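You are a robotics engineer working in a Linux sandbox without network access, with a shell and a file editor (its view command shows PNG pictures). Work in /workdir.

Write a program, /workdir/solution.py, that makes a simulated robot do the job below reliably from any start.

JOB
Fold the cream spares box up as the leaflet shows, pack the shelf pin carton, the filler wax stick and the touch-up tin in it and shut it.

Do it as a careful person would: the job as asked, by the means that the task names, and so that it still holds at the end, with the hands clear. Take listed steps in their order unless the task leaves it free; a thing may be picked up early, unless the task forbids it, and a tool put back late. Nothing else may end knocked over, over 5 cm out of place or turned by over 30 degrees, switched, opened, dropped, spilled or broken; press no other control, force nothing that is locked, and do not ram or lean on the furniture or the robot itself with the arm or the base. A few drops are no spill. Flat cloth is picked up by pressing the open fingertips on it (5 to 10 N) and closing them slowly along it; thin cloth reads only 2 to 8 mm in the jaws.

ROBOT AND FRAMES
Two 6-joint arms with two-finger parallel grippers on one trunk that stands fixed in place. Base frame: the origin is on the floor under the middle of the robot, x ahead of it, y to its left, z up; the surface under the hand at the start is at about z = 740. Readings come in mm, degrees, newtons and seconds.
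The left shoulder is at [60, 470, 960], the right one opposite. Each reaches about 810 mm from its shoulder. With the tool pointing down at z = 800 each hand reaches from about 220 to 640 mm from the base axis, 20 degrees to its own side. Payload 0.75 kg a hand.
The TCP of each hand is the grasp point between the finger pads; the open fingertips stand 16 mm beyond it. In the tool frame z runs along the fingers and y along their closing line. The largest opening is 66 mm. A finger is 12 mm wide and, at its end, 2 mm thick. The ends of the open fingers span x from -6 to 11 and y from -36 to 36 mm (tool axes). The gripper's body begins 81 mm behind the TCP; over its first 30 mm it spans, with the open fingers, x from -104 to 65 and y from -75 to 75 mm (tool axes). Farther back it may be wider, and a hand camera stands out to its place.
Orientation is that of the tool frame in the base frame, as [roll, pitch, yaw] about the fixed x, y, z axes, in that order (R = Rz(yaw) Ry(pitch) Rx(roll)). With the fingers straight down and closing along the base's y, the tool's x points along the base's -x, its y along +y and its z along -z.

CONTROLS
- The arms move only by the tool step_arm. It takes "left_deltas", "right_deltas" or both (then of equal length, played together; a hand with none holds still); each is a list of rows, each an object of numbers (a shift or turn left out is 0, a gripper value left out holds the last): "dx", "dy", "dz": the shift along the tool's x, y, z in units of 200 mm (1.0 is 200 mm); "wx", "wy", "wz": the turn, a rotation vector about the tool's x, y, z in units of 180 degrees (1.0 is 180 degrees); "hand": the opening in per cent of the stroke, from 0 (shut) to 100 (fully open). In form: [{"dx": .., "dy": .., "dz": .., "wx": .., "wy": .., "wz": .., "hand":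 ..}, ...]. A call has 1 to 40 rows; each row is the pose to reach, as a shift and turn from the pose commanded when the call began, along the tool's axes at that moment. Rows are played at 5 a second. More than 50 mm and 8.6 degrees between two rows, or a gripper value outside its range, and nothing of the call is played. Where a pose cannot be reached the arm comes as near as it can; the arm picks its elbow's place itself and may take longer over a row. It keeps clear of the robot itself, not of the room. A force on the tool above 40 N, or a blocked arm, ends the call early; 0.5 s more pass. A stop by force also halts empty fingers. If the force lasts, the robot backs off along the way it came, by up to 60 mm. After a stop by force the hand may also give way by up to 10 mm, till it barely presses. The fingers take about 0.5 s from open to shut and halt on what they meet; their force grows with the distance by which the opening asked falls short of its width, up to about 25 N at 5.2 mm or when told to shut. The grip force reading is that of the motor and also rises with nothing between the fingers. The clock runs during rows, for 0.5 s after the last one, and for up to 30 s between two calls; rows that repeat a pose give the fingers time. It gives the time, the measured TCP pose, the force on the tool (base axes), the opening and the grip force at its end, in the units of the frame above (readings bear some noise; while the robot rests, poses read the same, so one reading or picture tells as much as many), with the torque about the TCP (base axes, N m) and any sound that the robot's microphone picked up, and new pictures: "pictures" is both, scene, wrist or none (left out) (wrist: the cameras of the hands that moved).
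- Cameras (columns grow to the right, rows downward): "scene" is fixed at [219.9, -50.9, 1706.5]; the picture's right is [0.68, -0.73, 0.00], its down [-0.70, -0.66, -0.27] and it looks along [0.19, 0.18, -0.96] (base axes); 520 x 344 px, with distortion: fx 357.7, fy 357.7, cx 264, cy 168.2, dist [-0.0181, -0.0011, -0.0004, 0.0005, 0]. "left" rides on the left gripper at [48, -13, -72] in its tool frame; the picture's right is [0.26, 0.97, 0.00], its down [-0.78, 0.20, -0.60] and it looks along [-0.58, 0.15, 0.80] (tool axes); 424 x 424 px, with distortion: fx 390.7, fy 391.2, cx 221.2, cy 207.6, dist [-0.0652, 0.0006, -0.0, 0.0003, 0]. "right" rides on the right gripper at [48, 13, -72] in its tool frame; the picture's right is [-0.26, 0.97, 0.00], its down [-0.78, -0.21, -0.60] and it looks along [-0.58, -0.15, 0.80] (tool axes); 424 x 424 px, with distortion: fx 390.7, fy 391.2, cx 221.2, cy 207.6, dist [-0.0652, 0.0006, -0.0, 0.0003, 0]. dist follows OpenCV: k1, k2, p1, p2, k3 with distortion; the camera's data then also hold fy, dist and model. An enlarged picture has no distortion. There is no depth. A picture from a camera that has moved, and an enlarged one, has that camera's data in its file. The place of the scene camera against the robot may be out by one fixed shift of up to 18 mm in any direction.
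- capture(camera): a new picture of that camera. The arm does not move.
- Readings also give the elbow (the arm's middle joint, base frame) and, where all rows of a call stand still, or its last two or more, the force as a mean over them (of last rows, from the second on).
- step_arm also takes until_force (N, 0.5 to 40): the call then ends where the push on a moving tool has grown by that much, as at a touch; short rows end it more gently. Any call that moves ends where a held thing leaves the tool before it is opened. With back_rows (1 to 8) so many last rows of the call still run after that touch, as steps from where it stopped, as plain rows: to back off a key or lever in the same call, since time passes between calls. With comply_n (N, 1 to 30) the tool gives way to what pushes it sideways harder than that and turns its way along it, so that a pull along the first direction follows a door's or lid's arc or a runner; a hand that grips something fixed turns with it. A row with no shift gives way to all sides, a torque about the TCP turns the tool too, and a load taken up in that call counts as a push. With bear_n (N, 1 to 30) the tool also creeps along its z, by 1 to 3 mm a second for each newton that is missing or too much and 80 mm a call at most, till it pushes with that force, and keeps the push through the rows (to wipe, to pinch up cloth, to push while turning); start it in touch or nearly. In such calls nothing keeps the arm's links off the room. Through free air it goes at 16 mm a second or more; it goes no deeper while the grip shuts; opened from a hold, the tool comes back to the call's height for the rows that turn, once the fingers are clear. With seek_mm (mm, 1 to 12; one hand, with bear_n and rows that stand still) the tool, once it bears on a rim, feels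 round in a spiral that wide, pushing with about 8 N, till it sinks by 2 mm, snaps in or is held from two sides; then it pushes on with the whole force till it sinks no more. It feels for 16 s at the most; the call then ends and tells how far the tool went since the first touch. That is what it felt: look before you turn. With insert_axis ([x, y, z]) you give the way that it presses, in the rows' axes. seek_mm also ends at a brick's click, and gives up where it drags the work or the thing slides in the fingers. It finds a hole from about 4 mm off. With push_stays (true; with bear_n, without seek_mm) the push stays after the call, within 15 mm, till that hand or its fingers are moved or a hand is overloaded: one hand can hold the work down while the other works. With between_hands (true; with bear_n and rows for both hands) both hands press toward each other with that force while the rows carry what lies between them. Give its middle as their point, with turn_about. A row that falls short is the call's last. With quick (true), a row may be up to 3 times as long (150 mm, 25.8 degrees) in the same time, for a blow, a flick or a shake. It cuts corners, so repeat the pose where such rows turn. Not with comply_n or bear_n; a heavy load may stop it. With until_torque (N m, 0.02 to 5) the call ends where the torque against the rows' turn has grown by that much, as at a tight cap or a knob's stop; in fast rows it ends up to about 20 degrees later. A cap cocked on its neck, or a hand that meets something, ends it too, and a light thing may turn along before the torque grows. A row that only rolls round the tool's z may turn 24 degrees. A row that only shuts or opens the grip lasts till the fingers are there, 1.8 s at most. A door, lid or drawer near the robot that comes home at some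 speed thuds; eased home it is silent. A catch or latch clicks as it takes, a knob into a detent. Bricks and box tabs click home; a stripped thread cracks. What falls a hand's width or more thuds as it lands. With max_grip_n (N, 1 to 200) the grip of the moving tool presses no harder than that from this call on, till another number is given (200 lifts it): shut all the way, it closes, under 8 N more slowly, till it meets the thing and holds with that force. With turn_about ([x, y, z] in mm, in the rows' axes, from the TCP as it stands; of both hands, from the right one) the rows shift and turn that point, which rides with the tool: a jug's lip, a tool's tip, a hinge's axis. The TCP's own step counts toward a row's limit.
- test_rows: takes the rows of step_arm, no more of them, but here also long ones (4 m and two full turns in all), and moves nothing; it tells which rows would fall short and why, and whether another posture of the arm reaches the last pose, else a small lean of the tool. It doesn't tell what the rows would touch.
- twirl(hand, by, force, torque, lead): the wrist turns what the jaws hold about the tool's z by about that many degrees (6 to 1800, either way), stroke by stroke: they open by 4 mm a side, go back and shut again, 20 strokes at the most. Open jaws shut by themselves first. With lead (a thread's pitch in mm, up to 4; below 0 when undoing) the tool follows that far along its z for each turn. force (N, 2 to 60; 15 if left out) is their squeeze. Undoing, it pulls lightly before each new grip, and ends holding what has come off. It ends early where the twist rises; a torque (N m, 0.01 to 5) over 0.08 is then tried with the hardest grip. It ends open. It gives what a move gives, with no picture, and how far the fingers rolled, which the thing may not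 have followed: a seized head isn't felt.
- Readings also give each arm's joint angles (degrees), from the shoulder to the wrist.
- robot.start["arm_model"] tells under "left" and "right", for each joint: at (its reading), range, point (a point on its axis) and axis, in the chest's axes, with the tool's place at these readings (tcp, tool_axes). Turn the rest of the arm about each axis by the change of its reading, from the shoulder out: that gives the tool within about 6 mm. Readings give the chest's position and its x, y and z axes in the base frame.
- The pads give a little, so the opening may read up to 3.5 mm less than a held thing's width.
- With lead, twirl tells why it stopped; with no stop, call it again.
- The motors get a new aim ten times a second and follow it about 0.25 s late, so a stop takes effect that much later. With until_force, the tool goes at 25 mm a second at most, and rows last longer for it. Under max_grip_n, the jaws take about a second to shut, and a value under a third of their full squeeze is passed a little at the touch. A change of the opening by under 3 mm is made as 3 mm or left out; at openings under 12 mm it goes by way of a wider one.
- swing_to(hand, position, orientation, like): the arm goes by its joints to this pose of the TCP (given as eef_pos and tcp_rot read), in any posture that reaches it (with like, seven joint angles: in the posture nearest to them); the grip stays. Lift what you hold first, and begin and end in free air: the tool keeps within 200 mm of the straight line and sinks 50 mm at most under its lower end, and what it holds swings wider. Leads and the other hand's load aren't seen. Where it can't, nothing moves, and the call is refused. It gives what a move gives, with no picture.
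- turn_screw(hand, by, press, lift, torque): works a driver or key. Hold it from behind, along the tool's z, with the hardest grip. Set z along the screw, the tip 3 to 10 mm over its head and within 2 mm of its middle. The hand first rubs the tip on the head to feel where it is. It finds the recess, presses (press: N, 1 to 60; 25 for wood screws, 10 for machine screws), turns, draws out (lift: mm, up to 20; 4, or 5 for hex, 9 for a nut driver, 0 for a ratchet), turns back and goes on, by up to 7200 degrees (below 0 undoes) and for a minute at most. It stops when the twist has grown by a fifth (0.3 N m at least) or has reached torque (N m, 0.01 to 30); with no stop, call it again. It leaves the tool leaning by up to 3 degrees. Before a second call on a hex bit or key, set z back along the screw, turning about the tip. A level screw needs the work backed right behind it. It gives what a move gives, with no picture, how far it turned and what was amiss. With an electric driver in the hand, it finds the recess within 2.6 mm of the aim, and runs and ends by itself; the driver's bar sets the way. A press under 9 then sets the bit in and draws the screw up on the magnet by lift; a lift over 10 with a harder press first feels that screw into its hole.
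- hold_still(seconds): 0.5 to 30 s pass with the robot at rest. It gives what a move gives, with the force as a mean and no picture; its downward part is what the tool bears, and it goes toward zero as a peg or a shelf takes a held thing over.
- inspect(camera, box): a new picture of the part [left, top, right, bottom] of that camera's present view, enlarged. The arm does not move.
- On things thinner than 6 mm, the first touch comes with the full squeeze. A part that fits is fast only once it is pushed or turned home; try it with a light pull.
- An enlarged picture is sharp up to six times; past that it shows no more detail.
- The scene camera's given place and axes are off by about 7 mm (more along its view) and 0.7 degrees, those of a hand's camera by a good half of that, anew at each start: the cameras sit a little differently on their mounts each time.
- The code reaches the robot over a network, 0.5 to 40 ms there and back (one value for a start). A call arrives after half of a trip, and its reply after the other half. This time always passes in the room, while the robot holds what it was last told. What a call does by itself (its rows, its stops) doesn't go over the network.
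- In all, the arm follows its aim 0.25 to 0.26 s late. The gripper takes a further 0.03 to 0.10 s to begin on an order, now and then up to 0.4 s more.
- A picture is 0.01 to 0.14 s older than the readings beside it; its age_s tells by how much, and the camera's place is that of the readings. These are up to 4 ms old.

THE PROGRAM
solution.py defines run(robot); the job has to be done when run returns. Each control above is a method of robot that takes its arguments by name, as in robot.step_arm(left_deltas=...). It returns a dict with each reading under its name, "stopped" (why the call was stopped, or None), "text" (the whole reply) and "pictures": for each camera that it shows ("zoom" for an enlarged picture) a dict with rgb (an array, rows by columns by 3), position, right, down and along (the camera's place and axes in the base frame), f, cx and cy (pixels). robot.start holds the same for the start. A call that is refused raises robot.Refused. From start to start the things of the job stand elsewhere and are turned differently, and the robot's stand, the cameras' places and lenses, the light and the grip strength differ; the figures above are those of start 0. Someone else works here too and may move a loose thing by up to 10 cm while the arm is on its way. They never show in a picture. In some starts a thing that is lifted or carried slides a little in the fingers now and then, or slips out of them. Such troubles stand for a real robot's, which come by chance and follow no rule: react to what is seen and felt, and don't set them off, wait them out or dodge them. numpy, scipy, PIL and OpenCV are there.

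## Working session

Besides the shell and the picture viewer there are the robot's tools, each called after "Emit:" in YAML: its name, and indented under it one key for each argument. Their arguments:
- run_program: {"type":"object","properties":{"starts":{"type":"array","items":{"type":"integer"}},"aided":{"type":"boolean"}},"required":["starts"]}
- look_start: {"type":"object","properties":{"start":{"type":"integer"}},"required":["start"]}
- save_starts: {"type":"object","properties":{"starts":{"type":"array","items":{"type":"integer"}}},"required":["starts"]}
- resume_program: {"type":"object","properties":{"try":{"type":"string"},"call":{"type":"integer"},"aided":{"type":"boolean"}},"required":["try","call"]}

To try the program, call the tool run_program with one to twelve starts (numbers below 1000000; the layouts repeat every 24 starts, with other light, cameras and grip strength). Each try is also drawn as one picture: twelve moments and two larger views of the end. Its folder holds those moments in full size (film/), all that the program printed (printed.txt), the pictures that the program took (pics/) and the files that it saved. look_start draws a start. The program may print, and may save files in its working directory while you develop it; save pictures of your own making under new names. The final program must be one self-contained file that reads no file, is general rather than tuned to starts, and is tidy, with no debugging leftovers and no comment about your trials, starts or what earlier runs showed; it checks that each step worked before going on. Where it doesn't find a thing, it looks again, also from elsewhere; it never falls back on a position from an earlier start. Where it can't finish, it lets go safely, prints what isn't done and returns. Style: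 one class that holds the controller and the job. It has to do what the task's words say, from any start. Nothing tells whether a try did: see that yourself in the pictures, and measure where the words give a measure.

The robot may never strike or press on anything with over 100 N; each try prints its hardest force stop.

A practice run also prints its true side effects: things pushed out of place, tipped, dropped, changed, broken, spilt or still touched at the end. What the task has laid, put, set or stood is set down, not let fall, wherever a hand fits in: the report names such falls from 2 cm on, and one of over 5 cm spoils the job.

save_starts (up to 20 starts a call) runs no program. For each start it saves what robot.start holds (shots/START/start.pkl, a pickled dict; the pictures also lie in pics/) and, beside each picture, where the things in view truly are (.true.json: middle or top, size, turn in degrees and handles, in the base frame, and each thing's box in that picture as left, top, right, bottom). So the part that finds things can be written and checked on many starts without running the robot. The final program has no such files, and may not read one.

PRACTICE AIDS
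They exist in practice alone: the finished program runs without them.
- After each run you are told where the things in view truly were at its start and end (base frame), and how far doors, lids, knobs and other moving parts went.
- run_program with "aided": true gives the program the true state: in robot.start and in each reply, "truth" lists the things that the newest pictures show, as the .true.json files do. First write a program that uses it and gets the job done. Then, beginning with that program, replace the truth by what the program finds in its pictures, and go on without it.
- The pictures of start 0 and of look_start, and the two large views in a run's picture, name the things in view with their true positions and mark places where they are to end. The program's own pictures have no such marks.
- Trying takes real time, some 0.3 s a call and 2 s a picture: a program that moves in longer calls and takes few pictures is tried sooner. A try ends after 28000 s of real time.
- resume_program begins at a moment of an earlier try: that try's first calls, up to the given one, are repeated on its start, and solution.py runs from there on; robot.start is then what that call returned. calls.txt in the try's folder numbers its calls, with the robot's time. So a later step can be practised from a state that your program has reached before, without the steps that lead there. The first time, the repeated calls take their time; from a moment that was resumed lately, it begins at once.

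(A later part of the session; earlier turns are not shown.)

```bash
cd /workdir/dev && cat parts/1_arm.py parts/2_box.py parts/3_pictures.py
```

```text
import re
from contextlib import contextmanager
from functools import partial
from itertools import combinations, product

import cv2
import numpy as np
from scipy.ndimage import map_coordinates
from scipy.optimize import least_squares
from scipy.spatial import cKDTree
from scipy.spatial.transform import Rotation

inv = np.linalg.inv
norm = np.linalg.norm
SIDE = {"left": -1, "right": 1}
OTHER = {"left": "right", "right": "left"}
TABLE = 740.0
CARD = 2.8
X, Y, Z = np.eye(3)


def vec(*values):
    return np.array(values, float)


def unit(v):
    return np.asarray(v, float) / norm(v)


def turn(axis, degrees):
    x, y, z = unit(axis)
    k = np.array([[0, -z, y], [z, 0, -x], [-y, x, 0]])
    a = np.radians(degrees)
    return np.eye(3) + np.sin(a) * k + (1 - np.cos(a)) * k @ k


def rotvec(matrix):
    return Rotation.from_matrix(matrix).as_rotvec(degrees=True)


def axes(z, x):
    """The rotation with this z axis whose x axis lies nearest to x."""
    z = unit(z)
    x = unit(np.asarray(x, float) - z * np.dot(x, z))
    return np.c_[x, np.cross(z, x), z]


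def pose(position=(0, 0, 0), rotation=np.eye(3)):
    t = np.eye(4)
    t[:3, :3], t[:3, 3] = rotation, position
    return t


def apply(t, points):
    return np.asarray(points, float) @ t[:3, :3].T + t[:3, 3]


def nudge(t, step):
    """t shifted (mm) and turned (degrees) in its own axes."""
    return t @ pose(step[:3], Rotation.from_rotvec(step[3:], degrees=True).as_matrix())


def blend(a, b, share):
    spin = Rotation.from_rotvec(share * rotvec(a[:3, :3].T @ b[:3, :3]), degrees=True)
    return pose(a[:3, 3] + share * (b[:3, 3] - a[:3, 3]), a[:3, :3] @ spin.as_matrix())


def lattice(low, high, step):
    lines = [np.linspace(a, b, int(np.ceil((b - a) / step)) + 1) for a, b in zip(low, high)]
    return np.stack(np.meshgrid(*lines), -1).reshape(-1, 3)


def within(outline, points):
    """Which points lie inside the polygon, seen along z."""
    a, b, p = outline[:, None, :2], np.roll(outline, -1, 0)[:, None, :2], points[None, :, :2]
    spans = (a[..., 1] > p[..., 1]) != (b[..., 1] > p[..., 1])
    crossing = a[..., 0] + (p[..., 1] - a[..., 1]) * (b[..., 0] - a[..., 0]) / (b[..., 1] - a[..., 1] + 1e-9)
    return (spans & (p[..., 0] < crossing)).sum(0) % 2 == 1


# ---- arm
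TIP = pose((2.95, 0, 16.5))
FLANGE = np.array([[0, 0, 1], [0, 1, 0], [-1, 0, 0.0]])
UPPER, FORE, HAND = vec(59.55, 0, 300), 300.0, 199.7
JOINT_LOW = vec(-175, -104, 2, -175, -105, -175)
JOINT_HIGH = vec(175, 70, 178, 175, 126, 175)
SAG = vec(0, 0.16, 0.18, 0.9, 0.55, 0)
STICTION = vec(0.24, 0.1, 0.16, 0.12, 0.14, 0.33)
LOAD_STICTION = vec(0, 0.095, 0.085, 0, 0, 0)
SOFTNESS = vec(0.67, 0.235, 0.225, 0.8, 0.62, 4.0)
# How far off these may be: the joints' readings, the hand camera's place and turn, the tilt of the arm's foot.
ARM_ERRORS = vec(1.5, 0.5, 0.7, 3, 3, 3, 6, 6, 8, 0.4, 0.4, 0.4, 0.4, 0.4)


def shoulder(hand):
    return vec(60, -470 * SIDE[hand], 960)


def linkage(hand, joints):
    """The TCP's pose, and a point and the axis of each joint."""
    g = SIDE[hand]
    s = shoulder(hand)
    r1 = turn(Z, g * joints[0])
    r2 = r1 @ turn(Y, joints[1])
    r3 = r2 @ turn(Y, joints[2] - 90)
    r4 = r3 @ turn(X, g * joints[3])
    r5 = r4 @ turn(Y, joints[4])
    r6 = r5 @ turn(X, g * joints[5])
    elbow = s + r2 @ UPPER
    wrist = elbow + FORE * r3[:, 0]
    return (pose(wrist + HAND * r6[:, 0], r6 @ FLANGE),
            np.array([s, s, elbow, wrist, wrist, wrist]),
            np.array([g * Z, r1[:, 1], r1[:, 1], g * r3[:, 0], r4[:, 1], g * r5[:, 0]]))


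def forward(hand, joints):
    return linkage(hand, joints)[0]


def stretch(hand, tcp):
    return norm(tcp[:3, 3] - HAND * tcp[:3, 2] - shoulder(hand))


def solve(hand, tcp, near=None):
    """Joint angles for a TCP pose: the wrist posture nearest to near, else bent forward."""
    g = SIDE[hand]
    w = tcp[:3, 3] - HAND * tcp[:3, 2] - shoulder(hand)
    upper, crank = norm(UPPER), np.arctan2(UPPER[0], UPPER[2])
    bend = np.arccos(np.clip((w @ w - upper ** 2 - FORE ** 2) / (2 * upper * FORE), -1, 1))
    lean = np.arctan2(norm(w[:2]), w[2]) - np.arctan2(FORE * np.sin(bend), upper + FORE * np.cos(bend))
    q1, q2, q3 = np.degrees([np.arctan2(w[1], w[0]), lean - crank, bend + crank])
    m = (turn(Z, q1) @ turn(Y, q2 + q3 - 90)).T @ tcp[:3, :3] @ FLANGE.T
    options = [np.r_[g * q1, q2, q3, np.degrees([g * np.arctan2(f * m[1, 0], -f * m[2, 0]),
                                                 f * np.arccos(np.clip(m[0, 0], -1, 1)),
                                                 g * np.arctan2(f * m[0, 1], f * m[0, 2])])] for f in (1, -1)]
    if near is None:
        return options[0]
    return min(options, key=lambda q: norm((q - near + 180) % 360 - 180))


def weight_torque(hand, joints):
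    """The torque that the arm's own weight puts on each joint."""
    tcp, points, joint_axes = linkage(hand, joints)
    torque = np.zeros(6)
    for mass, centre, count in ((0.75, apply(tcp, (-12, 0, -125)), 6), (0.75, (points[2] + points[3]) / 2, 3),
                                (0.8, 0.3 * points[1] + 0.7 * points[2], 2)):
        torque[:count] += (joint_axes * np.cross(centre - points, -9.81e-3 * mass * Z)).sum(1)[:count]
    return torque


def point(heading, elevation, roll=0.0):
    """Tool axes: fingers pointing along heading (degrees from u) and down by elevation; at roll 0 the camera is underneath."""
    return turn(Z, heading) @ turn(Y, elevation - 90) @ axes(-Z, -X) @ turn(Z, roll)


def lean(hand, heading, elevation, roll=0.0):
    """Tool axes as point gives them for the left hand, mirrored for the right."""
    return point(heading, elevation, roll) if hand == "left" else point(180 - heading, elevation, -roll)


def delta(step, opening):
    values = np.r_[step[:3, 3] / 200, rotvec(step[:3, :3]) / 180, np.clip(opening / 0.66, 0, 100)]
    return dict(zip(("dx", "dy", "dz", "wx", "wy", "wz", "hand"), values.tolist()))


def finger_corner(opening, finger, depth, across, outer):
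    """A point on one of a finger's four long edges, depth mm behind its end, in the tool frame."""
    return vec(2.95 + across * (5.1 + 0.264 * depth),
               finger * (opening / 2 + 0.16 + (1.1 + 0.225 * depth if outer else 0.052 * depth)), 16.5 - depth)


def finger_edges(opening):
    rows = []
    for finger in (-1, 1):
        for across, outer, dark in ((-1, False, X), (1, True, -finger * Y)):
            for depth in np.linspace(2, 22, 8):
                point = finger_corner(opening, finger, depth, across, outer)
                rows.append([point, unit(finger_corner(opening, finger, 0, across, outer) - point), dark])
        rows += [[finger_corner(opening, finger, 0, across, False), X, -Z] for across in np.linspace(-0.7, 0.7, 5)]
    return np.array(rows)


def finger_points(opening, depths=(0, 1, 2, 3)):
    """Points on the edges of both fingers at these depths behind their ends, from the fingertips' frame."""
    return np.array([finger_corner(opening + 1.0 * outer, finger, depth, across, outer) - TIP[:3, 3]
                     for finger in (-1, 1) for across in (-1, 1) for outer in (0, 1) for depth in depths])


def standing(place, rotation, opening=0.0):
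    """The fingertip pose whose lowest point is as high as place."""
    return pose(place - Z * (finger_points(opening) @ rotation[2]).min(), rotation)


GRIPPER_BODY = np.vstack([lattice((-21, -75, -128), (15, 75, -97), 12), lattice((-107, -28, -142), (62, 28, -92), 12)])


# ---- blank
HALF_OUTLINE = [
    (5.5, -106), (9, -109.5), (10.7, -115), (91, -115), (91, -113.3), (115.5, -111.5), (140.3, -97.5), (140.3, -61),
    (136.5, -57.5), (136.5, -55.6), (155.5, -55.6), (155.5, -51.6), (220.7, -48.4), (220.7, -38.7), (223.7, -37),
    (223.7, -19.7), (220.7, -18), (220.7, 18), (223.7, 19.7), (223.7, 37), (220.7, 38.7), (220.7, 48.4), (155.5, 51.6),
    (155.5, 55.6), (136.5, 55.6), (136.5, 57.5), (140.3, 61), (140.3, 97.5), (115.5, 111.5), (91, 113.3), (91, 119.5),
    (100, 123.5), (108, 129.5), (116.5, 138), (125, 149), (134.4, 162.5), (134.4, 195.3), (83, 213.5), (83, 220.3),
    (77.8, 220.3), (77.8, 253), (76.5, 261), (71.5, 269), (64, 273.8), (56, 275.2)]
OUTLINE = np.array(HALF_OUTLINE + [(-u, v) for u, v in HALF_OUTLINE[::-1]])
SLOTS = [np.array([(u - 2.3, v - 11.3), (u - 2.3, v + 11.3), (u + 2.3, v + 11.3), (u + 2.3, v - 11.3)])
         for u in (-87, 87) for v in (-28.3, 28.3)]


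def edge_samples(polygons, height, step=3.0):
    """Rows of (point, tangent, direction toward the dark side) along the polygons' longer edges."""
    rows = []
    for polygon in polygons:
        for a, b in zip(polygon, np.roll(polygon, -1, 0)):
            length = norm(b - a)
            if length < 7 or abs(a[0]) > 222:
                continue
            t = (b - a) / length
            count = max(int((length - 2) / step), 1)
            for s in 1.5 + (np.arange(count) + 0.5) / count * (length - 3):
                rows.append([[*(a + s * t), height], [*t, 0], [t[1], -t[0], 0]])
    return np.array(rows)


BLANK_EDGES = edge_samples([OUTLINE] + SLOTS, CARD)


def flap(parent, hinge, heading, outline):
    """A panel: its parent, its frame when flat (x away from the crease, z inward) and its outline in that frame."""
    frame = pose((*hinge, CARD / 2), turn(Z, heading))
    corners = apply(inv(frame), [(u, v, CARD / 2) for u, v in outline])
    return parent, frame, corners if cv2.contourArea(corners[:, :2].astype(np.float32), True) > 0 else corners[::-1]


def mirrored(half):
    return half + [(-u, v) for u, v in half[::-1]]


def build_panels():
    panels = {
        "base": flap(None, (0, 0), 0, mirrored([(93.3, -54), (93.3, 54)])),
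        "front wall": flap("base", (0, -54), -90, mirrored([(5.5, -106), (10.7, -115), (89.9, -115), (89.9, -54)])),
        "back wall": flap("base", (0, 54), 90, mirrored([(89.9, 54), (89.9, 115)])),
        "lid": flap("back wall", (0, 115), 90, mirrored([(82, 115), (82, 219.4)])),
        "tuck flap": flap("lid", (0, 219.4), 90,
                          mirrored([(77.8, 219.4), (77.8, 253), (76.5, 261), (71.5, 269), (64, 273.8), (56, 275.2)]))}
    ear = [(89.9, 57.5), (136.5, 57.5), (140.3, 61), (140.3, 97.5), (115.5, 111.5), (89.9, 113.3)]
    wing = [(82, 117), (91, 119.5), (100, 123.5), (108, 129.5), (116.5, 138), (125, 149), (134.4, 162.5),
            (134.4, 195.3), (82, 213.8)]
    for side, g in SIDE.items():
        for name, parent, hinge, outline in (
                ("front ear", "front wall", (89.9, -54), [(u, -v) for u, v in ear]),
                ("back ear", "back wall", (89.9, 54), ear),
                ("lid wing", "lid", (82, 179), wing),
                ("outer wall", "base", (93.3, 0), [(93.3, -55.6), (154.25, -55.6), (154.25, 55.6), (93.3, 55.6)]),
                ("wall top", side + " outer wall", (154.25, 0),
                 [(154.25, -51.6), (161.15, -51.4), (161.15, 51.4), (154.25, 51.6)]),
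                ("inner wall", side + " wall top", (161.15, 0),
                 [(161.15, -51.4), (220.7, -48.4), (220.7, 48.4), (161.15, 51.4)])):
            panels[f"{side} {name}"] = flap(parent, (g * hinge[0], hinge[1]), 90 - 90 * g,
                                            [(g * u, v) for u, v in outline])
    return panels


def outline_points(outline, step=15):
    return np.vstack([np.linspace(a, b, int(norm(b - a) / step) + 1, endpoint=False)
                      for a, b in zip(outline, np.roll(outline, -1, 0))])


PANELS = build_panels()
HINGES = {name: inv(PANELS[parent][1]) @ flat for name, (parent, flat, _) in PANELS.items() if parent}
RIMS = {name: outline_points(outline) for name, (_, _, outline) in PANELS.items()}


def panel_poses(angles):
    """Each panel's frame in the box's frame, with the creases bent by these angles."""
    poses = {"base": PANELS["base"][1]}
    for name, hinge in HINGES.items():
        angle = np.radians(angles.get(name, 0))
        c, s = np.cos(angle), np.sin(angle)
        poses[name] = poses[PANELS[name][0]] @ hinge @ [[c, 0, -s, 0], [0, 1, 0, 0], [s, 0, c, 0], [0, 0, 0, 1]]
    return poses


def panel_pose(name, angles):
    return panel_poses(angles)[name]


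def panel_length(name):
    return PANELS[name][2][:, 0].max()


def touch(edge, rotation, overlap=8.0, face=-1, opening=0.0):
    """The fingertip pose that meets a panel's outer (-1) or inner (1) face, reaching overlap mm past its edge."""
    points = finger_points(opening, (0, overlap))
    local = points @ rotation.T @ edge[:3, :3]
    gap = face * local[:, 2]
    out = np.average(local[:, 0] + points[:, 2], weights=np.exp(gap.min() - gap)) + overlap
    return pose(apply(edge, (-out, 0, face * (CARD / 2 - gap.min()))), rotation)


def rim(name, along=0.0, angles=None):
    """The frame of a point on a panel's free edge, as a function of its crease's angle."""
    return lambda angle: panel_pose(name, {**(angles or {}), name: angle}) @ pose((panel_length(name), along, 0))


def crease_force(name, angle, lever):
    """About how hard a flap pushes back, lever mm from its crease, while it is being folded."""
    outline = PANELS[name][2]
    return np.ptp(outline[outline[:, 0] < 1, 1]) * (1.3 * np.tanh(angle / 10) + 0.005 * angle) / lever


def side_angles(side, outer, rolled):
    """A side's three creases, with the two at its top sharing the angle rolled."""
    return {side + " outer wall": outer, side + " wall top": rolled / 2, side + " inner wall": rolled / 2}


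TRAY = {"front wall": 89, "back wall": 89,
        **{f"{side} {name}": 90 for side in SIDE for name in ("front ear", "back ear", "outer wall", "wall top", "inner wall")}}


def panel_points(name):
    outline = PANELS[name][2]
    points = lattice(outline.min(0) + vec(0.1, 0.1, 0), outline.max(0) - vec(0.1, 0.1, 0), 5)
    return points[within(outline, points)]


def square(x):
    """The box's frame when it lies square, x mm ahead of the robot."""
    return pose((x, 0, TABLE), turn(Z, -90))


FLAT_X, FRONT_X, TRAY_X = 296, 412, 350
GATE = 270

# ---- things to pack: size, place across the box, and colour on top
THINGS = {"shelf pin carton": (vec(62, 40, 18), -44, "blue"), "filler wax stick": (vec(72, 20, 17), -4, "cream"),
          "touch-up tin": (vec(49, 49, 20), 40, "green")}


def is_round(name):
    return THINGS[name][0][0] == THINGS[name][0][1]


def thing_points(name):
    size = THINGS[name][0]
    points = lattice(size * vec(-0.5, -0.5, 0), size * vec(0.5, 0.5, 1), 5)
    if is_round(name):
        points[:, :2] /= np.maximum(2 * norm(points[:, :2], axis=1, keepdims=True) / size[0], 1)
    return points


# ---- pictures
def camera_pose(picture):
    return pose(picture["position"], axes(picture["along"], picture["right"]))


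def project(picture, camera, points):
    local = apply(inv(camera), points)
    depth = np.maximum(local[..., 2], 1.0)
    x, y = local[..., 0] / depth, local[..., 1] / depth
    if "dist" in picture:
        k1, k2, p1, p2, _ = picture["dist"]
        r = np.minimum(x * x + y * y, 1.5)
        gain = 1 + k1 * r + k2 * r * r
        xy, xx, yy = np.clip([x * y, x * x, y * y], -1.5, 1.5)
        x, y = x * gain + 2 * p1 * xy + p2 * (r + 2 * xx), y * gain + p1 * (r + 2 * yy) + 2 * p2 * xy
    return np.stack([picture["f"] * x + picture["cx"], picture.get("fy", picture["f"]) * y + picture["cy"]], -1)


def sample(image, pixels, **options):
    return map_coordinates(image, [pixels[..., 1], pixels[..., 0]], **{"order": 1, "mode": "nearest", **options})


def grey(picture, blur=0.8):
    return cv2.GaussianBlur(picture["rgb"][..., 1].astype(np.float32), (0, 0), blur)


def split_level(values):
    """Otsu's threshold, and the contrast between its two classes."""
    level, _ = cv2.threshold(values.astype(np.uint8).reshape(-1, 1), 0, 255, cv2.THRESH_OTSU)
    bright = values > level + 1
    if bright.all() or not bright.any():
        return level, 0.0
    return level, values[bright].mean() - values[~bright].mean()


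def find_edges(picture, image, camera, edges, reach, least, hidden=None):
    """For each edge sample: the nearest strong bright-to-dark step, its normal and whether there is one."""
    at = project(picture, camera, edges[:, 0])
    along = project(picture, camera, edges[:, 0] + 0.2 * edges[:, 1]) - at
    normal = np.c_[-along[:, 1], along[:, 0]] / (norm(along, axis=1)[:, None] + 1e-9)
    normal *= np.sign(((project(picture, camera, edges[:, 0] + 0.2 * edges[:, 2]) - at) * normal).sum(1))[:, None]
    offsets = np.arange(-reach - 1.5, reach + 1.51, 0.5)
    lines = at[:, None] + offsets[None, :, None] * normal[:, None]
    values = sample(image, lines)
    drop, offsets = values[:, :-2] - values[:, 2:], offsets[1:-1]
    hidden = np.zeros(image.shape, np.uint8) if hidden is None else hidden.astype(np.uint8)
    usable = np.where(sample(hidden, lines, order=0, mode="constant", cval=1)[:, 1:-1] > 0, 0, drop)
    row = np.arange(len(edges))
    k = np.clip((usable * (1 - 0.5 * abs(offsets) / (reach + 1))).argmax(1), 2, len(offsets) - 3)
    k += np.stack([drop[row, k - 1], drop[row, k], drop[row, k + 1]], 1).argmax(1) - 1
    a, b, c = drop[row, k - 1], drop[row, k], drop[row, k + 1]
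    shift = offsets[k] + 0.5 * np.clip(0.5 * (a - c) / (a - 2 * b + c - 1e-6), -1, 1)
    inside = (at > 3).all(1) & (at < np.array(image.shape[::-1]) - 4).all(1)
    return at + shift[:, None] * normal, normal, inside & (usable[row, k] > least) & (b >= a) & (b >= c)


def refine_camera(picture, camera, hidden, reaches):
    """The camera's pose fitted to the flat blank's edges, and its information matrix if enough of them agree."""
    image, edges = grey(picture), BLANK_EDGES
    _, contrast = split_level(image[~hidden])
    for reach in reaches:
        target, normal, ok = find_edges(picture, image, camera, edges, reach, 0.12 * contrast, hidden)
        if ok.sum() < 20:
            return camera, None

        def misfit(c):
            return ((project(picture, c, edges[ok, 0]) - target[ok]) * normal[ok]).sum(1)

        for i in range(4):
            error = misfit(camera)
            slope = np.stack([(misfit(nudge(camera, 0.01 * e)) - error) / 0.01 for e in np.eye(6)], 1)
            weight = 1 / (1 + (error / max(reach / (3 + 2 * i), 0.4)) ** 2)
            information = slope.T @ (slope * weight[:, None])
            camera = nudge(camera, -np.linalg.solve(information + 0.02 * np.eye(6), slope.T @ (weight * error)))
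    agree = abs(error) < 1
    return camera, information if agree.sum() > 100 and agree.mean() > 0.85 else None


def aim_camera(picture, camera, hidden):
    """The camera turned so that the flat blank's shape covers what is bright in the picture."""
    image = grey(picture)
    level, _ = split_level(image[~hidden])
    seen = np.where(hidden, 0, np.where(image > level, 1, -1)).astype(np.float32)
    seen = cv2.resize(seen, None, fx=0.25, fy=0.25, interpolation=cv2.INTER_AREA)
    margin, best = 24, -np.inf
    outline = edge_samples([OUTLINE], CARD)[:, 0]
    for _ in range(2):
        for rolled in [nudge(camera, vec(0, 0, 0, 0, 0, roll)) for roll in (-6, -3, 0, 3, 6)]:
            shape = -np.ones(np.add(seen.shape, 2 * margin), np.float32)
            pixels = np.clip(project(picture, rolled, outline) / 4 + margin, -2000, 2000)
            cv2.fillPoly(shape, [pixels.round().astype(np.int32)], 1)
            _, score, _, at = cv2.minMaxLoc(cv2.matchTemplate(shape, seen, cv2.TM_CCORR))
            if score > best:
                pan, tilt = np.degrees(4 * (np.array(at) - margin) / picture["f"])
                best, camera = score, nudge(rolled, vec(0, 0, 0, -tilt, pan, 0))
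    return camera


def top_view(picture, camera, frame, low, high, step):
    """The picture laid out on the xy plane of frame: rows run along its y, columns along its x."""
    x, y = np.meshgrid(np.arange(low[0], high[0], step), np.arange(low[1], high[1], step))
    pixels = project(picture, camera, apply(frame, np.stack([x, y, 0 * x], -1))).astype(np.float32)
    return cv2.remap(picture["rgb"], pixels[..., 0], pixels[..., 1], cv2.INTER_LINEAR)


def ramp(values, low, high):
    return np.clip((values - low) / (high - low), 0, 1)


def card_tint(shots):
    """The card's hue in these pictures of the flat blank; inferred from the table's where the card is overexposed."""
    seen = np.vstack([top_view(picture, camera, pose(), (-240, -60), (240, 280), 4).reshape(-1, 3)
                      for picture, camera in shots])
    seen = seen[seen.min(1) > 12]
    hue, bright = seen / seen[:, 1:2], seen[:, 1] > split_level(seen[:, 1])[0]
    if (seen[bright].max(1) > 252).mean() < 0.5:
        return np.median(hue[bright & (seen.max(1) <= 252)], 0)
    return np.median(hue[~bright & (hue[:, 0] > np.percentile(hue[~bright, 0], 25))], 0) / (1.22, 1, 0.94)


def balanced(picture, camera, tint):
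    """A view: the picture without distortion, with the card's hue made grey and the table's brightness made 75."""
    lens = np.array([[picture["f"], 0, picture["cx"]], [0, picture.get("fy", picture["f"]), picture["cy"]], [0, 0, 1.0]])
    rgb = cv2.undistort(picture["rgb"], lens, np.array(picture.get("dist", np.zeros(5)), float))
    rgb = np.where(rgb[..., :2].max(2, keepdims=True) > 252, rgb[..., 1:2], rgb / tint)
    rgb = cv2.GaussianBlur(rgb.astype(np.float32), (0, 0), 1.0)
    table = rgb[rgb[..., 0] > 1.1 * rgb[..., 1] + 2, 1]
    rgb *= 75 / np.median(table) if len(table) > 2000 else 1
    view = {key: picture[key] for key in ("f", "fy", "cx", "cy") if key in picture}
    r, g, b = cv2.split(rgb + 1)
    wood = ramp((r - g) / np.clip(g, 35, 110), 0.06, 0.12)
    return {**view, "rgb": rgb, "lens": lens, "camera": camera, "wood": wood,
            "card": (1 - wood) * ramp(g, 50, 75) * ramp(b / g, 1.08, 1.04)}


def contours(view):
    """Thin lines along the steps in brightness, from 0 to 1 by their strength."""
    level = np.log(view["rgb"][..., 1] + 40)
    dx, dy = cv2.Sobel(level, -1, 1, 0), cv2.Sobel(level, -1, 0, 1)
    lines = cv2.Canny((1000 * dx).astype(np.int16), (1000 * dy).astype(np.int16), 1, 1, L2gradient=True) > 0
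    return lines * ramp(cv2.magnitude(dx, dy), 0.08, 0.4)


FACE, LINE = 1, 2


def sketch(view, box, poses):
    """A drawing of the box as this view shows it, with the flags FACE and LINE."""
    frames = inv(view["camera"]) @ box @ np.array(list(poses.values()))
    rims = [apply(frame, RIMS[name]) for name, frame in zip(poses, frames)]
    distance = (frames[:, :3, 2] * frames[:, :3, 3]).sum(1)
    toward = -np.sign(distance)[:, None] * frames[:, :3, 2]
    height, firsts = np.vstack(rims) @ toward.T + abs(distance), np.cumsum([0, *map(len, rims[:-1])])
    may_hide = (np.maximum.reduceat(height, firsts) > 1.5) & (np.minimum.reduceat(height, firsts).T < -1.5)
    drawing, left = np.zeros(view["wood"].shape, np.uint8), np.ones(len(rims))
    for _ in rims:
        i = (may_hide @ left - 100 * left).argmin()
        left[i] = 0
        if rims[i][:, 2].max() > 10:
            faces = [(rims[i] + side * CARD / 2 * toward[i]) @ view["lens"].T for side in (-1, 1)]
            back, front = [(16 * p[:, :2] / np.maximum(p[:, 2:], 10)).astype(np.int32) for p in faces]
            cv2.polylines(drawing, [back], True, LINE, 2, shift=4)
            cv2.fillPoly(drawing, [front], FACE, shift=4)
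            cv2.polylines(drawing, [front], True, FACE | LINE, 2, shift=4)
    return drawing


def total(image, mask):
    return cv2.mean(image, mask)[0] * cv2.countNonZero(mask)


def climb(score, x, steps):
    """Pattern search for the highest score, along single parameters and along pairs of them."""
    singles = list(np.eye(len(x)))
    pairs = [a + sign * b for a, b in combinations(singles, 2) for sign in (1, -1)]
    best = score(x)
    for step, way, sign in product(steps, singles + pairs + singles, (1, -1)):
        while (value := score(x + sign * step * way)) > best:
            best, x = value, x + sign * step * way
    return x


def fit_box(views, box, angles, names, moved):
    """The box's frame and crease angles that best explain the views, and the share of it that lies on bare table.

    The named creases are searched over their whole range, and so is the frame if the box may have been moved.
    """
    sagging = [name for name, wall, least in (("back wall", "back wall", 20), ("front wall", "front wall", 20),
                                              ("lid", "back wall", 70)) if angles[wall] > least]
    free = list(dict.fromkeys([*names, *sagging]))
    stiffness = np.r_[1, 1, 1, [0.2 if name in names else 10 for name in free]]
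    gear = [1 / 3 if name == "back wall" else 1 / 2 if name == "lid" or "outer" in name else 1 for name in free]
    evidence = [(0.6 * view["card"] - view["wood"], 8 * contours(view)) for view in views]

    def state(x):
        bent = {**angles, **{name: angles[name] + change for name, change in zip(free, x[3:] * gear)}}
        return box @ pose((x[0], x[1], 0), turn(Z, x[2] / 2.5)), {**bent, "lid": min(bent["lid"], 92)}

    def drawings(x):
        frame, bent = state(x)
        poses = panel_poses(bent)
        return [sketch(view, frame, poses) for view in views]

    def score(x):
        return sum(total(faces, drawing & FACE) + total(lines, drawing & LINE)
                   for (faces, lines), drawing in zip(evidence, drawings(x))) - stiffness @ abs(x)

    x = np.zeros(3 + len(free))
    if moved:
        x = max((np.r_[shift, x[3:]] for shift in lattice((-100, -100, -100), (100, 100, 100), 25)), key=score)
        x[:3] = climb(lambda shift: score(np.r_[shift, x[3:]]), x[:3], (12, 6, 3))
    for steps in ((4, 2), (2, 1, 0.5)):
        for i, name in enumerate(names):
            scan = np.arange((-24 - angles[name]) / gear[i], (130 - angles[name]) / gear[i], 2)
            x = max([x] + [np.r_[x[:3 + i], change, x[4 + i:]] for change in scan], key=score)
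        x = climb(score, x, steps)
    faces = [drawing == FACE for drawing in drawings(x)]
    wood, card = [sum(view[kind][face].sum() for view, face in zip(views, faces)) for kind in ("wood", "card")]
    return *state(x), (wood + 50) / (wood + card + 50)


def thing_colour(view, colour, boxed):
    """How much each pixel looks like a thing of this colour; on the cream floor of the box, cream shows by its print."""
    r, g, b = cv2.split(view["rgb"] + 1)
    blue = cv2.morphologyEx(ramp((b - r) / (g + 10), 0.35, 0.85), cv2.MORPH_CLOSE, np.ones((7, 7)))
    green = ramp(r / g, 0.96, 0.92) * ramp(b / g, 1.16, 1.1) * ramp(g, 40, 60)
    cream = view["card"] * ramp(g, 80, 110) + ramp(b / g, 0.75, 0.6) * ramp(r / g, 1.15, 1.3)
    if boxed:
        printed = ramp(g / cv2.morphologyEx(g, cv2.MORPH_CLOSE, np.ones((11, 11))), 0.8, 0.6)
        cream = ramp(cv2.blur(printed * (1 - cv2.dilate(np.maximum(blue, green), np.ones((13, 13)))), (15, 15)), 0, 0.25)
    return {"blue": blue, "green": green, "cream": cream * (1 - blue) * (1 - green)}[colour]


def match_thing(view, name, frame, half, hidden=None):
    """A thing's frame within half of frame's origin, and how well it matches; without hidden, it is sought in the box."""
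    size, _, colour = THINGS[name]
    own = thing_colour(view, colour, hidden is None)
    own, ground = (own, np.ones_like(own)) if hidden is None else (own * ~hidden, np.maximum(view["wood"], 0.5 * hidden))
    step, reach = 1.5, 32
    level, corner = frame @ pose(size[2] * (0.6 if colour == "blue" else 0.95) * Z), np.add(half, step * reach)
    flat = top_view({**view, "rgb": np.dstack([own, ground - own])}, view["camera"], level, -corner, corner, step)
    own, ground = cv2.split(cv2.GaussianBlur(flat.astype(np.float32), (0, 0), 1.3))
    grid = np.stack(np.meshgrid(*[step * np.arange(-reach, reach + 1)] * 2), -1)
    best, place = -np.inf, frame
    for yaw in [0] if is_round(name) else range(0, 180, 2):
        if is_round(name):
            outside = norm(grid, axis=-1) - size[0] / 2 + 1.5
        else:
            outside = (abs(grid @ turn(Z, yaw)[:2, :2]) - size[:2] / 2).max(-1)
        inner, outer = [cv2.matchTemplate(image, (shape / shape.sum()).astype(np.float32), cv2.TM_CCORR)
                        for image, shape in ((own, ramp(outside, 0, -2)), (ground, ramp(abs(outside - 7), 7, 4)))]
        _, score, _, at = cv2.minMaxLoc(inner ** 2 * outer)
        if score > best:
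            best, place = score, frame @ pose((*(step * np.array(at) - half), 0), turn(Z, yaw))
    return place, best
```

```bash
cd /workdir/dev && cat parts/4_control.py parts/5_sight.py
```

```text
class Failed(Exception):
    """A step of the job did not work."""


class BoxPacker:
    def __init__(self, robot):
        self.robot = robot
        self.readings = robot.start
        self.aim = {hand: self.read_tcp(hand) for hand in SIDE}
        self.offset = {hand: np.zeros(6) for hand in SIDE}
        self.tilt = {hand: np.eye(4) for hand in SIDE}
        self.goal = {hand: self.aim[hand] @ TIP for hand in SIDE}
        self.drag = {hand: np.zeros(6) for hand in SIDE}
        self.push = {hand: np.zeros(3) for hand in SIDE}
        self.grip = {hand: 66.0 for hand in SIDE}
        self.mount = {hand: inv(self.aim[hand]) @ camera_pose(robot.start["pictures"][hand]) for hand in SIDE}
        self.tint = {}
        self.scene_fix = np.eye(4)
        self.far = np.inf
        self.box = square(FLAT_X)
        self.angles = dict.fromkeys(list(PANELS)[1:], 0.0)
        self.things = {}
        self.load = {hand: 0.0 for hand in SIDE}
        self.clicks = 0
        self.clicked = set()

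    def log(self, *a):  # DEV
        pass  # DEV
    fitted = matched = log  # DEV

    # ---- readings
    def call(self, control, **arguments):
        reply = getattr(self.robot, control)(**arguments)
        if "left_eef_pos" in reply:
            self.readings = reply
        self.clicks += reply["text"].count("click")
        return reply

    def read_tcp(self, hand):
        rotation = Rotation.from_euler("xyz", self.readings[hand + "_tcp_rot"], degrees=True)
        return pose(self.readings[hand + "_eef_pos"], rotation.as_matrix())

    def joints(self, hand):
        return solve(hand, self.read_tcp(hand), np.delete(self.readings[hand + "_joint angles"], 2))

    def tcp(self, hand):
        return self.tilt[hand] @ forward(hand, self.joints(hand) + self.offset[hand])

    def joints_for(self, hand, tip, near=None):
        return solve(hand, inv(self.tilt[hand]) @ tip @ inv(TIP), near)

    def tip(self, hand):
        """Where the fingertips truly are, in the box's frame."""
        return inv(self.box) @ self.tcp(hand) @ TIP

    def opening(self, hand):
        return self.readings[hand + "_gripper_width"]

    def look(self, camera, points=None):
        """A new picture; given points in the base frame, it is enlarged to just hold them."""
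        if points is None:
            self.wait(0.5)
            return self.call("capture", camera=camera)["pictures"][camera]
        whole = self.robot.start["pictures"][camera]
        pixels, size = project(whole, self.scene_fix @ camera_pose(whole), points), vec(*whole["rgb"].shape[1::-1])
        window = np.r_[np.clip(pixels.min(0) - 12, 0, size - 60), np.clip(pixels.max(0) + 12, 60, size)]
        return self.call("inspect", camera=camera, box=window.astype(int).tolist())["pictures"]["zoom"]

    def view(self, camera, points=None):
        """A balanced picture with its camera's true place; only the scene camera zooms in on the points."""
        if camera in SIDE:
            return balanced(self.look(camera), self.tcp(camera) @ self.mount[camera], self.tint[camera])
        picture = self.look(camera, points)
        return balanced(picture, self.scene_fix @ camera_pose(picture), self.tint[camera])

    # ---- motion
    def swing(self, hand, tip):
        """By the joints to a fingertip pose in the base frame."""
        joints = self.joints_for(hand, tip)
        aim = forward(hand, joints - self.offset[hand] - SAG * weight_torque(hand, joints))
        self.call("swing_to", hand=hand, position=aim[:3, 3].tolist(), like=np.insert(joints, 2, 0).tolist(),
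                  orientation=Rotation.from_matrix(aim[:3, :3]).as_euler("xyz", degrees=True).tolist())
        self.aim[hand], self.goal[hand], self.drag[hand] = aim, tip, np.zeros(6)

    def aims(self, hand, path):
        """For each row of a path, the TCP pose to command so that the soft joints end up there."""
        joints = self.joints_for(hand, self.goal[hand], self.joints(hand) + self.offset[hand])
        drag = self.drag[hand]
        for tip, push, _ in path:
            before, joints = joints, self.joints_for(hand, tip, joints)
            weight = weight_torque(hand, joints)
            stiction = STICTION + LOAD_STICTION * abs(weight)
            drag = np.clip(drag + 4 * (joints - before), -stiction, stiction)
            _, points, joint_axes = linkage(hand, joints)
            load = (joint_axes * np.cross(tip[:3, 3] - points, push / 1000)).sum(1)
            yield forward(hand, joints - self.offset[hand] - SAG * weight + drag + SOFTNESS * load), drag

    def play(self, paths, **options):
        """Plays rows of (fingertip pose, push, opening) in the base frame."""
        count, first = max(len(path) for path in paths.values()), 0
        while first < count:
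            parts = {hand: [path[min(i, len(path) - 1)] for i in range(first, min(first + 40, count))]
                     for hand, path in paths.items()}
            aims = {hand: list(self.aims(hand, part)) for hand, part in parts.items()}
            reply = self.call("step_arm", **options, **{
                hand + "_deltas": [delta(inv(self.aim[hand]) @ aim, row[2]) for (aim, _), row in zip(aims[hand], part)]
                for hand, part in parts.items()})
            stop = reply["stopped"] or ("a pose was out of reach" if "out of reach" in reply["text"] else "")
            stop_row = re.search(r"row (\d+)", stop)
            played = int(stop_row[1]) if stop_row else min(40, count - first)
            for hand, part in parts.items():
                self.goal[hand], self.push[hand], self.grip[hand] = part[played - 1]
                self.aim[hand], self.drag[hand] = aims[hand][played - 1]
                if stop:
                    self.aim[hand] = self.read_tcp(hand)
            if any(self.opening(hand) < self.load[hand] - 8 for hand in paths):
                stop = "the thing slipped out of the fingers"
            if stop and "left the tool" not in stop:
                for hand in paths:
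                    self.goal[hand], self.push[hand] = self.tcp(hand) @ TIP, 0 * Z
                raise Failed(stop)
            first += played

    def line(self, hand, *waypoints, speed=150.0, grip=None, push=None):
        """Rows through waypoints in the box's frame; grip and push hold one value for all or one for each."""
        rows = [(self.goal[hand], self.push[hand], self.grip[hand] if grip is None or np.ndim(grip) else grip)]
        pushes = np.broadcast_to(rows[0][1] if push is None else np.array(push) @ self.box[:3, :3].T, (len(waypoints), 3))
        grips = np.broadcast_to(rows[0][2] if grip is None else grip, len(waypoints))
        for waypoint, force, opening in zip(waypoints, pushes, grips):
            (a, pushed, opened), b = rows[-1], self.box @ waypoint
            count = max(5 * norm(b[:3, 3] - a[:3, 3]) / speed, norm(rotvec(a[:3, :3].T @ b[:3, :3])) / 7,
                        norm(force - pushed) / 2.5, 1)
            for share in np.linspace(0, 1, int(np.ceil(count - 1e-6)) + 1)[1:]:
                rows.append((blend(a, b, share), pushed + share * (force - pushed), opened + share * (opening - opened)))
        return rows[1:]

    def move(self, hand, *waypoints, speed=150.0, grip=None, push=None, **options):
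        return self.play({hand: self.line(hand, *waypoints, speed=speed, grip=grip, push=push)}, **options)

    def at(self, hand):
        return inv(self.box) @ self.goal[hand]

    def shift(self, hand, step=(0, 0, 0), **options):
        return self.move(hand, pose(step) @ self.at(hand), **options)

    def wait(self, seconds):
        self.call("hold_still", seconds=seconds)

    def travel(self, hand, tip):
        """The fingertips go straight to a pose while the wrist turns the way its joints allow."""
        start, end = self.goal[hand], self.box @ tip
        a, b = solve(hand, start @ inv(TIP)), solve(hand, end @ inv(TIP))
        way = [pose(start[:3, 3] + s * (end - start)[:3, 3], forward(hand, a + s * (b - a))[:3, :3])
               for s in np.linspace(0, 1, int(norm(b[3:] - a[3:]) / 20) + 3)[1:]]
        self.move(hand, *[inv(self.box) @ t for t in way], speed=220)

    def gate(self, hand, tip):
        """The pose moved out to this hand's side, where the wrist can turn clear of the box."""
        return pose(SIDE[hand] * max(GATE - SIDE[hand] * tip[0, 3], 0) * X) @ tip

    def hover(self, hand, tip, height=110):
        """Goes to a place above this pose; from rest it comes in sideways, already turned."""
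        above, now = pose((*tip[:2, 3], height), tip[:3, :3]), self.at(hand)
        if SIDE[hand] * now[0, 3] > GATE and now[2, 3] > 150:
            self.swing(hand, self.box @ pose(max(100 - height, 0) * Z) @ self.gate(hand, above))
            self.move(hand, above, speed=220)
            return
        if now[2, 3] < height - 5:
            self.shift(hand, (height - now[2, 3]) * Z)
        self.travel(hand, above)

    def park(self, hand):
        """Takes a raised hand out of the scene camera's way."""
        self.swing(hand, pose((330, -450 * SIDE[hand], 990), axes(-Z, -X)))

    def withdraw(self, hand, height=100):
        """Rises, leaves sideways and rests where the hand's camera watches the box."""
        watch = square(TRAY_X) @ pose((320 * SIDE[hand], 20, 230), lean(hand, 0, 72))
        if np.allclose(self.goal[hand], watch):
            return
        now = self.at(hand)
        above = pose(max(height - now[2, 3], 0) * Z) @ now
        self.move(hand, now, above, self.gate(hand, above), push=0 * Z)
        self.swing(hand, watch)
        if self.grip[hand] < 66:
            self.shift(hand, grip=66)

    def let_go(self):
        for hand in SIDE:
            try:
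                self.shift(hand, push=0 * Z)
                self.shift(hand, grip=min(max(self.opening(hand) + 8, 26), 66), max_grip_n=200)
                self.withdraw(hand, 125)
            except (Failed, self.robot.Refused) as trouble:
                print(f"The {hand} hand could not withdraw: {trouble}")

    def press(self, hand, place, rotation, force=18.0, height=110):
        """Holds the card down with the shut fingertips."""
        tip = standing(place, rotation)
        self.hover(hand, tip, height)
        self.move(hand, self.at(hand), self.at(hand), pose(10 * Z) @ tip, grip=0)
        for push in (8, force):
            self.move(hand, tip, tip, speed=20, push=[self.push[hand], -push * Z])
            if not -6 < self.tip(hand)[2, 3] - tip[2, 3] < 8 + force - push:
                raise Failed("the fingertips did not meet the card where it was seen")

    def pinch(self, hand, name):
        self.shift(hand, grip=0, max_grip_n=200)
        if not 0.5 < self.opening(hand) < 8:
            raise Failed(f"the fingers missed the {name}")

    def unpress(self, hand):
        self.move(hand, self.at(hand), pose(10 * Z) @ self.at(hand), push=0 * Z, speed=40)

    # ---- calibration
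    def find_blank(self):
        """Matches the flat blank's outline in the scene camera's picture."""
        picture = self.look("scene")
        step, low, high, half = 4.0, vec(-200, -700), vec(950, 700), 80
        flat = top_view(picture, self.scene_fix @ camera_pose(picture), pose((TABLE + CARD) * Z), low, high, step)
        best = -np.inf
        for yaw in range(-180, 180, 3):
            shape = np.zeros((2 * half + 1, 2 * half + 1), np.float32)
            cv2.fillPoly(shape, [(OUTLINE @ turn(Z, yaw)[:2, :2].T / step + half).round().astype(np.int32)], 1)
            inside, outside = shape - cv2.erode(shape, np.ones((9, 9))), cv2.dilate(shape, np.ones((9, 9))) - shape
            scores = cv2.matchTemplate(flat[..., 1].astype(np.float32), inside / inside.sum() - outside / outside.sum(),
                                       cv2.TM_CCORR)
            _, score, _, at = cv2.minMaxLoc(scores)
            if score > best:
                best, self.box = score, pose((*(low + step * (np.array(at) + half)), TABLE), turn(Z, yaw))

    def face(self, hand, target, heading, roll=0.0, pitch=0.0, distance=320.0):
        """Turns a hand's camera on a place on the table, if the arm can."""
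        g = SIDE[hand]
        rotation = turn(Z, g * heading) @ turn(X, g * roll) @ turn(Y, -pitch) @ axes(-Z, -X)
        camera = pose(rotation=rotation) @ inv(TIP) @ self.mount[hand]
        tip = pose(target - distance * camera[:3, 2] - camera[:3, 3], rotation)
        tip[0, 3], tip[2, 3] = np.clip(tip[0, 3], 250, 540), max(tip[2, 3], TABLE + 90)
        joints = solve(hand, tip @ inv(TIP))
        if not (230 < stretch(hand, tip @ inv(TIP)) < 585 and 20 < joints[4] < 120 and abs(joints[5]) < 170):
            return False
        try:
            self.swing(hand, tip)
        except self.robot.Refused:
            return False
        return True

    def photograph_blank(self, hand):
        """Pictures of the blank from well-spread directions, each with the joints' readings."""
        shots = []
        for heading, roll, pitch, u, v, distance in ((5, -18, 0, 30, 40, 330), (10, 20, 12, 60, 20, 250),
                                                     (55, 0, -20, 50, 30, 340), (70, -28, 12, 50, 60, 260),
                                                     (95, 28, 10, 50, 30, 330), (135, 0, 0, 40, 60, 280),
                                                     (110, -20, 15, 110, 0, 230), (30, 0, 20, 130, 20, 220)):
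            if any(self.face(hand, apply(self.box, (SIDE[hand] * (u + 90 * (1 - ease)), v, 0)),
                             heading, roll * ease, pitch * ease, distance) for ease in np.linspace(1, 0, 6)):
                shots.append((self.joints(hand), self.look(hand)))
        self.park(hand)
        return shots

    def calibrate(self):
        """Finds the joints' offsets, the cameras' mounts and the blank's place from pictures of the blank."""
        sights, brightest = [], {}
        for hand in SIDE:
            shots, fitted = self.photograph_blank(hand), []
            images = [grey(picture) for _, picture in shots]
            brightest[hand] = shots[0][1], np.max(images, 0)
            fingers = brightest[hand][1] < 0.6 * split_level(np.concatenate(images))[0]
            hidden = cv2.dilate(fingers.astype(np.uint8), np.ones((9, 9))) > 0
            for joints, picture in shots:
                camera = aim_camera(picture, inv(self.box) @ camera_pose(picture), hidden)
                camera, information = refine_camera(picture, camera, hidden, (30, 20, 12, 8, 5, 3, 3))
                if information is not None:
                    spread = inv(information + 1e-6 * np.eye(6)) + np.diag([0.3, 0.3, 0.3, 0.06, 0.06, 0.06]) ** 2
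                    sights.append((hand, joints, camera, np.linalg.cholesky(inv(spread)).T))
                    fitted.append((picture, camera))
            if len(fitted) < 3:
                raise Failed(f"the {hand} camera did not make out the blank")
            self.tint[hand] = card_tint(fitted)
        box, mounts, edges, finger_sights = self.box, dict(self.mount), finger_edges(66), {}

        def adopt(x):
            self.box = nudge(box, vec(*x[:3], 0, 0, x[3]))
            for hand, own in zip(SIDE, np.split(x[4:], 2)):
                self.offset[hand] = own[:6].copy()
                self.mount[hand] = nudge(mounts[hand], own[6:12])
                self.tilt[hand] = nudge(pose(shoulder(hand)), vec(0, 0, 0, *own[12:], 0)) @ pose(-shoulder(hand))

        def misfit(x):
            adopt(x)
            errors = [x / np.r_[30, 30, 1, 5, ARM_ERRORS, ARM_ERRORS]]
            for hand, joints, camera, weight in sights:
                gap = inv(self.box @ camera) @ self.tilt[hand] @ forward(hand, joints + self.offset[hand]) @ self.mount[hand]
                errors.append(weight @ np.r_[gap[:3, 3], rotvec(gap[:3, :3])])
            for hand, (target, normal, ok) in finger_sights.items():
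                seen = project(brightest[hand][0], self.mount[hand], edges[:, 0])
                errors.append(((seen - target) * normal).sum(1)[ok] / 1.5)
            return np.concatenate(errors)

        fit = least_squares(misfit, np.zeros(28), loss="soft_l1", f_scale=2)
        for reach in (14, 4):
            adopt(fit.x)
            for hand, (picture, image) in brightest.items():
                finger_sights[hand] = find_edges(picture, image, self.mount[hand], edges, reach, 10)
            fit = least_squares(misfit, fit.x, loss="soft_l1", f_scale=2)
        self.log("cal", fit.cost, len(sights), fit.x)  # DEV
        if fit.cost > 150:
            adopt(0 * fit.x)
            raise Failed("the pictures of the blank disagree")
        adopt(fit.x)

    def scene_camera(self):
        """The scene camera's place in the frame of the flat blank, and its enlarged picture of the blank."""
        self.find_blank()
        picture = self.look("scene", apply(self.box, BLANK_EDGES[:, 0]))
        camera, information = refine_camera(picture, inv(self.box) @ camera_pose(picture), grey(picture) < 0, (12, 8, 5, 3, 3))
        if information is None:
            raise Failed("the scene camera did not make out the blank")
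        return camera, picture

    def survey(self):
        """Calibrates all cameras and both arms on the blank, which has to stay where it is meanwhile."""
        for hand in SIDE:
            self.park(hand)
        camera, picture = self.scene_camera()
        before = camera_pose(picture) @ inv(camera)
        self.calibrate()
        box, (camera, picture) = self.box, self.scene_camera()
        if abs(apply(camera_pose(picture) @ inv(camera) - before, BLANK_EDGES[:, 0])[:, :2]).max() > 4:
            raise Failed("the blank has moved")
        self.box, self.scene_fix = box, box @ camera @ inv(camera_pose(picture))
        self.far = apply(box, BLANK_EDGES[:, 0])[:, 0].max() + 40
        self.tint["scene"] = card_tint([(picture, camera)])

    def is_surveyed(self):
        return "scene" in self.tint

    # ---- sight
    def locate(self, *names):
        """Finds the box anew, and the angles of the named creases."""
        for moved in (False, True):
            points = np.vstack([apply(self.box @ frame, RIMS[name]) + 110 * moved * way
                                for name, frame in panel_poses(self.angles).items() for way in (X, -X, Y, -Y)])
            views = [self.view(camera, points) for camera in ("scene", *SIDE) if self.grip.get(camera, 66) > 15]
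            box, angles, misfit = fit_box(views, self.box, self.angles, names, moved)
            self.fitted(views, box, angles, names, misfit)  # DEV
            if misfit < 0.04:
                self.box, self.angles = box, angles
                return
        raise Failed("the box does not look as it should")

    def thing(self, name):
        """Where a thing was last seen, in the box's frame."""
        return inv(self.box) @ self.things[name]

    def spot_thing(self, name, camera, middle, half, least=0.25):
        """Seeks a thing on the table, within half of middle, in a new picture."""
        frame = pose((*middle[:2], self.box[2, 3]))
        view = self.view(camera, apply(frame, lattice((-half, -half, 0), (half, half, 0), half)))
        place, score = match_thing(view, name, frame, (half, half), sketch(view, self.box, panel_poses(self.angles)) > 0)
        self.matched(name, camera, place, score)  # DEV
        if score > least:
            self.things[name] = place
        return score > least

    def find_thing(self, name):
        """Seeks a thing where it last was, then all over the table with the arms away, then with the hands' cameras."""
        if name in self.things and self.spot_thing(name, "scene", self.things[name][:, 3], 70, 0.4):
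            return
        for hand in SIDE:
            self.park(hand)
        found = any(self.spot_thing(name, "scene", (430, y), 280) for y in (250, -250))
        for hand, x, y in product(SIDE, (260, 420, 580), (380, 240)):
            spot = vec(x, -y * SIDE[hand], TABLE)
            if not found and self.face(hand, spot, 60):
                found = self.spot_thing(name, hand, spot, 160)
                self.park(hand)
        self.rest()
        if not found:
            raise Failed(f"the {name} is nowhere to be seen")

    def free_spots(self, spots):
        """Those places where the scene camera shows nothing bright on the table."""
        view = self.view("scene", spots)
        clutter = (1 - view["wood"]) * (view["rgb"].max(2) > 120)
        around = project(view, view["camera"], spots[:, None] + lattice((-45, -45, 0), (45, 45, 0), 5))
        return spots[sample(clutter, around, mode="constant").mean(1) < 0.1]
```

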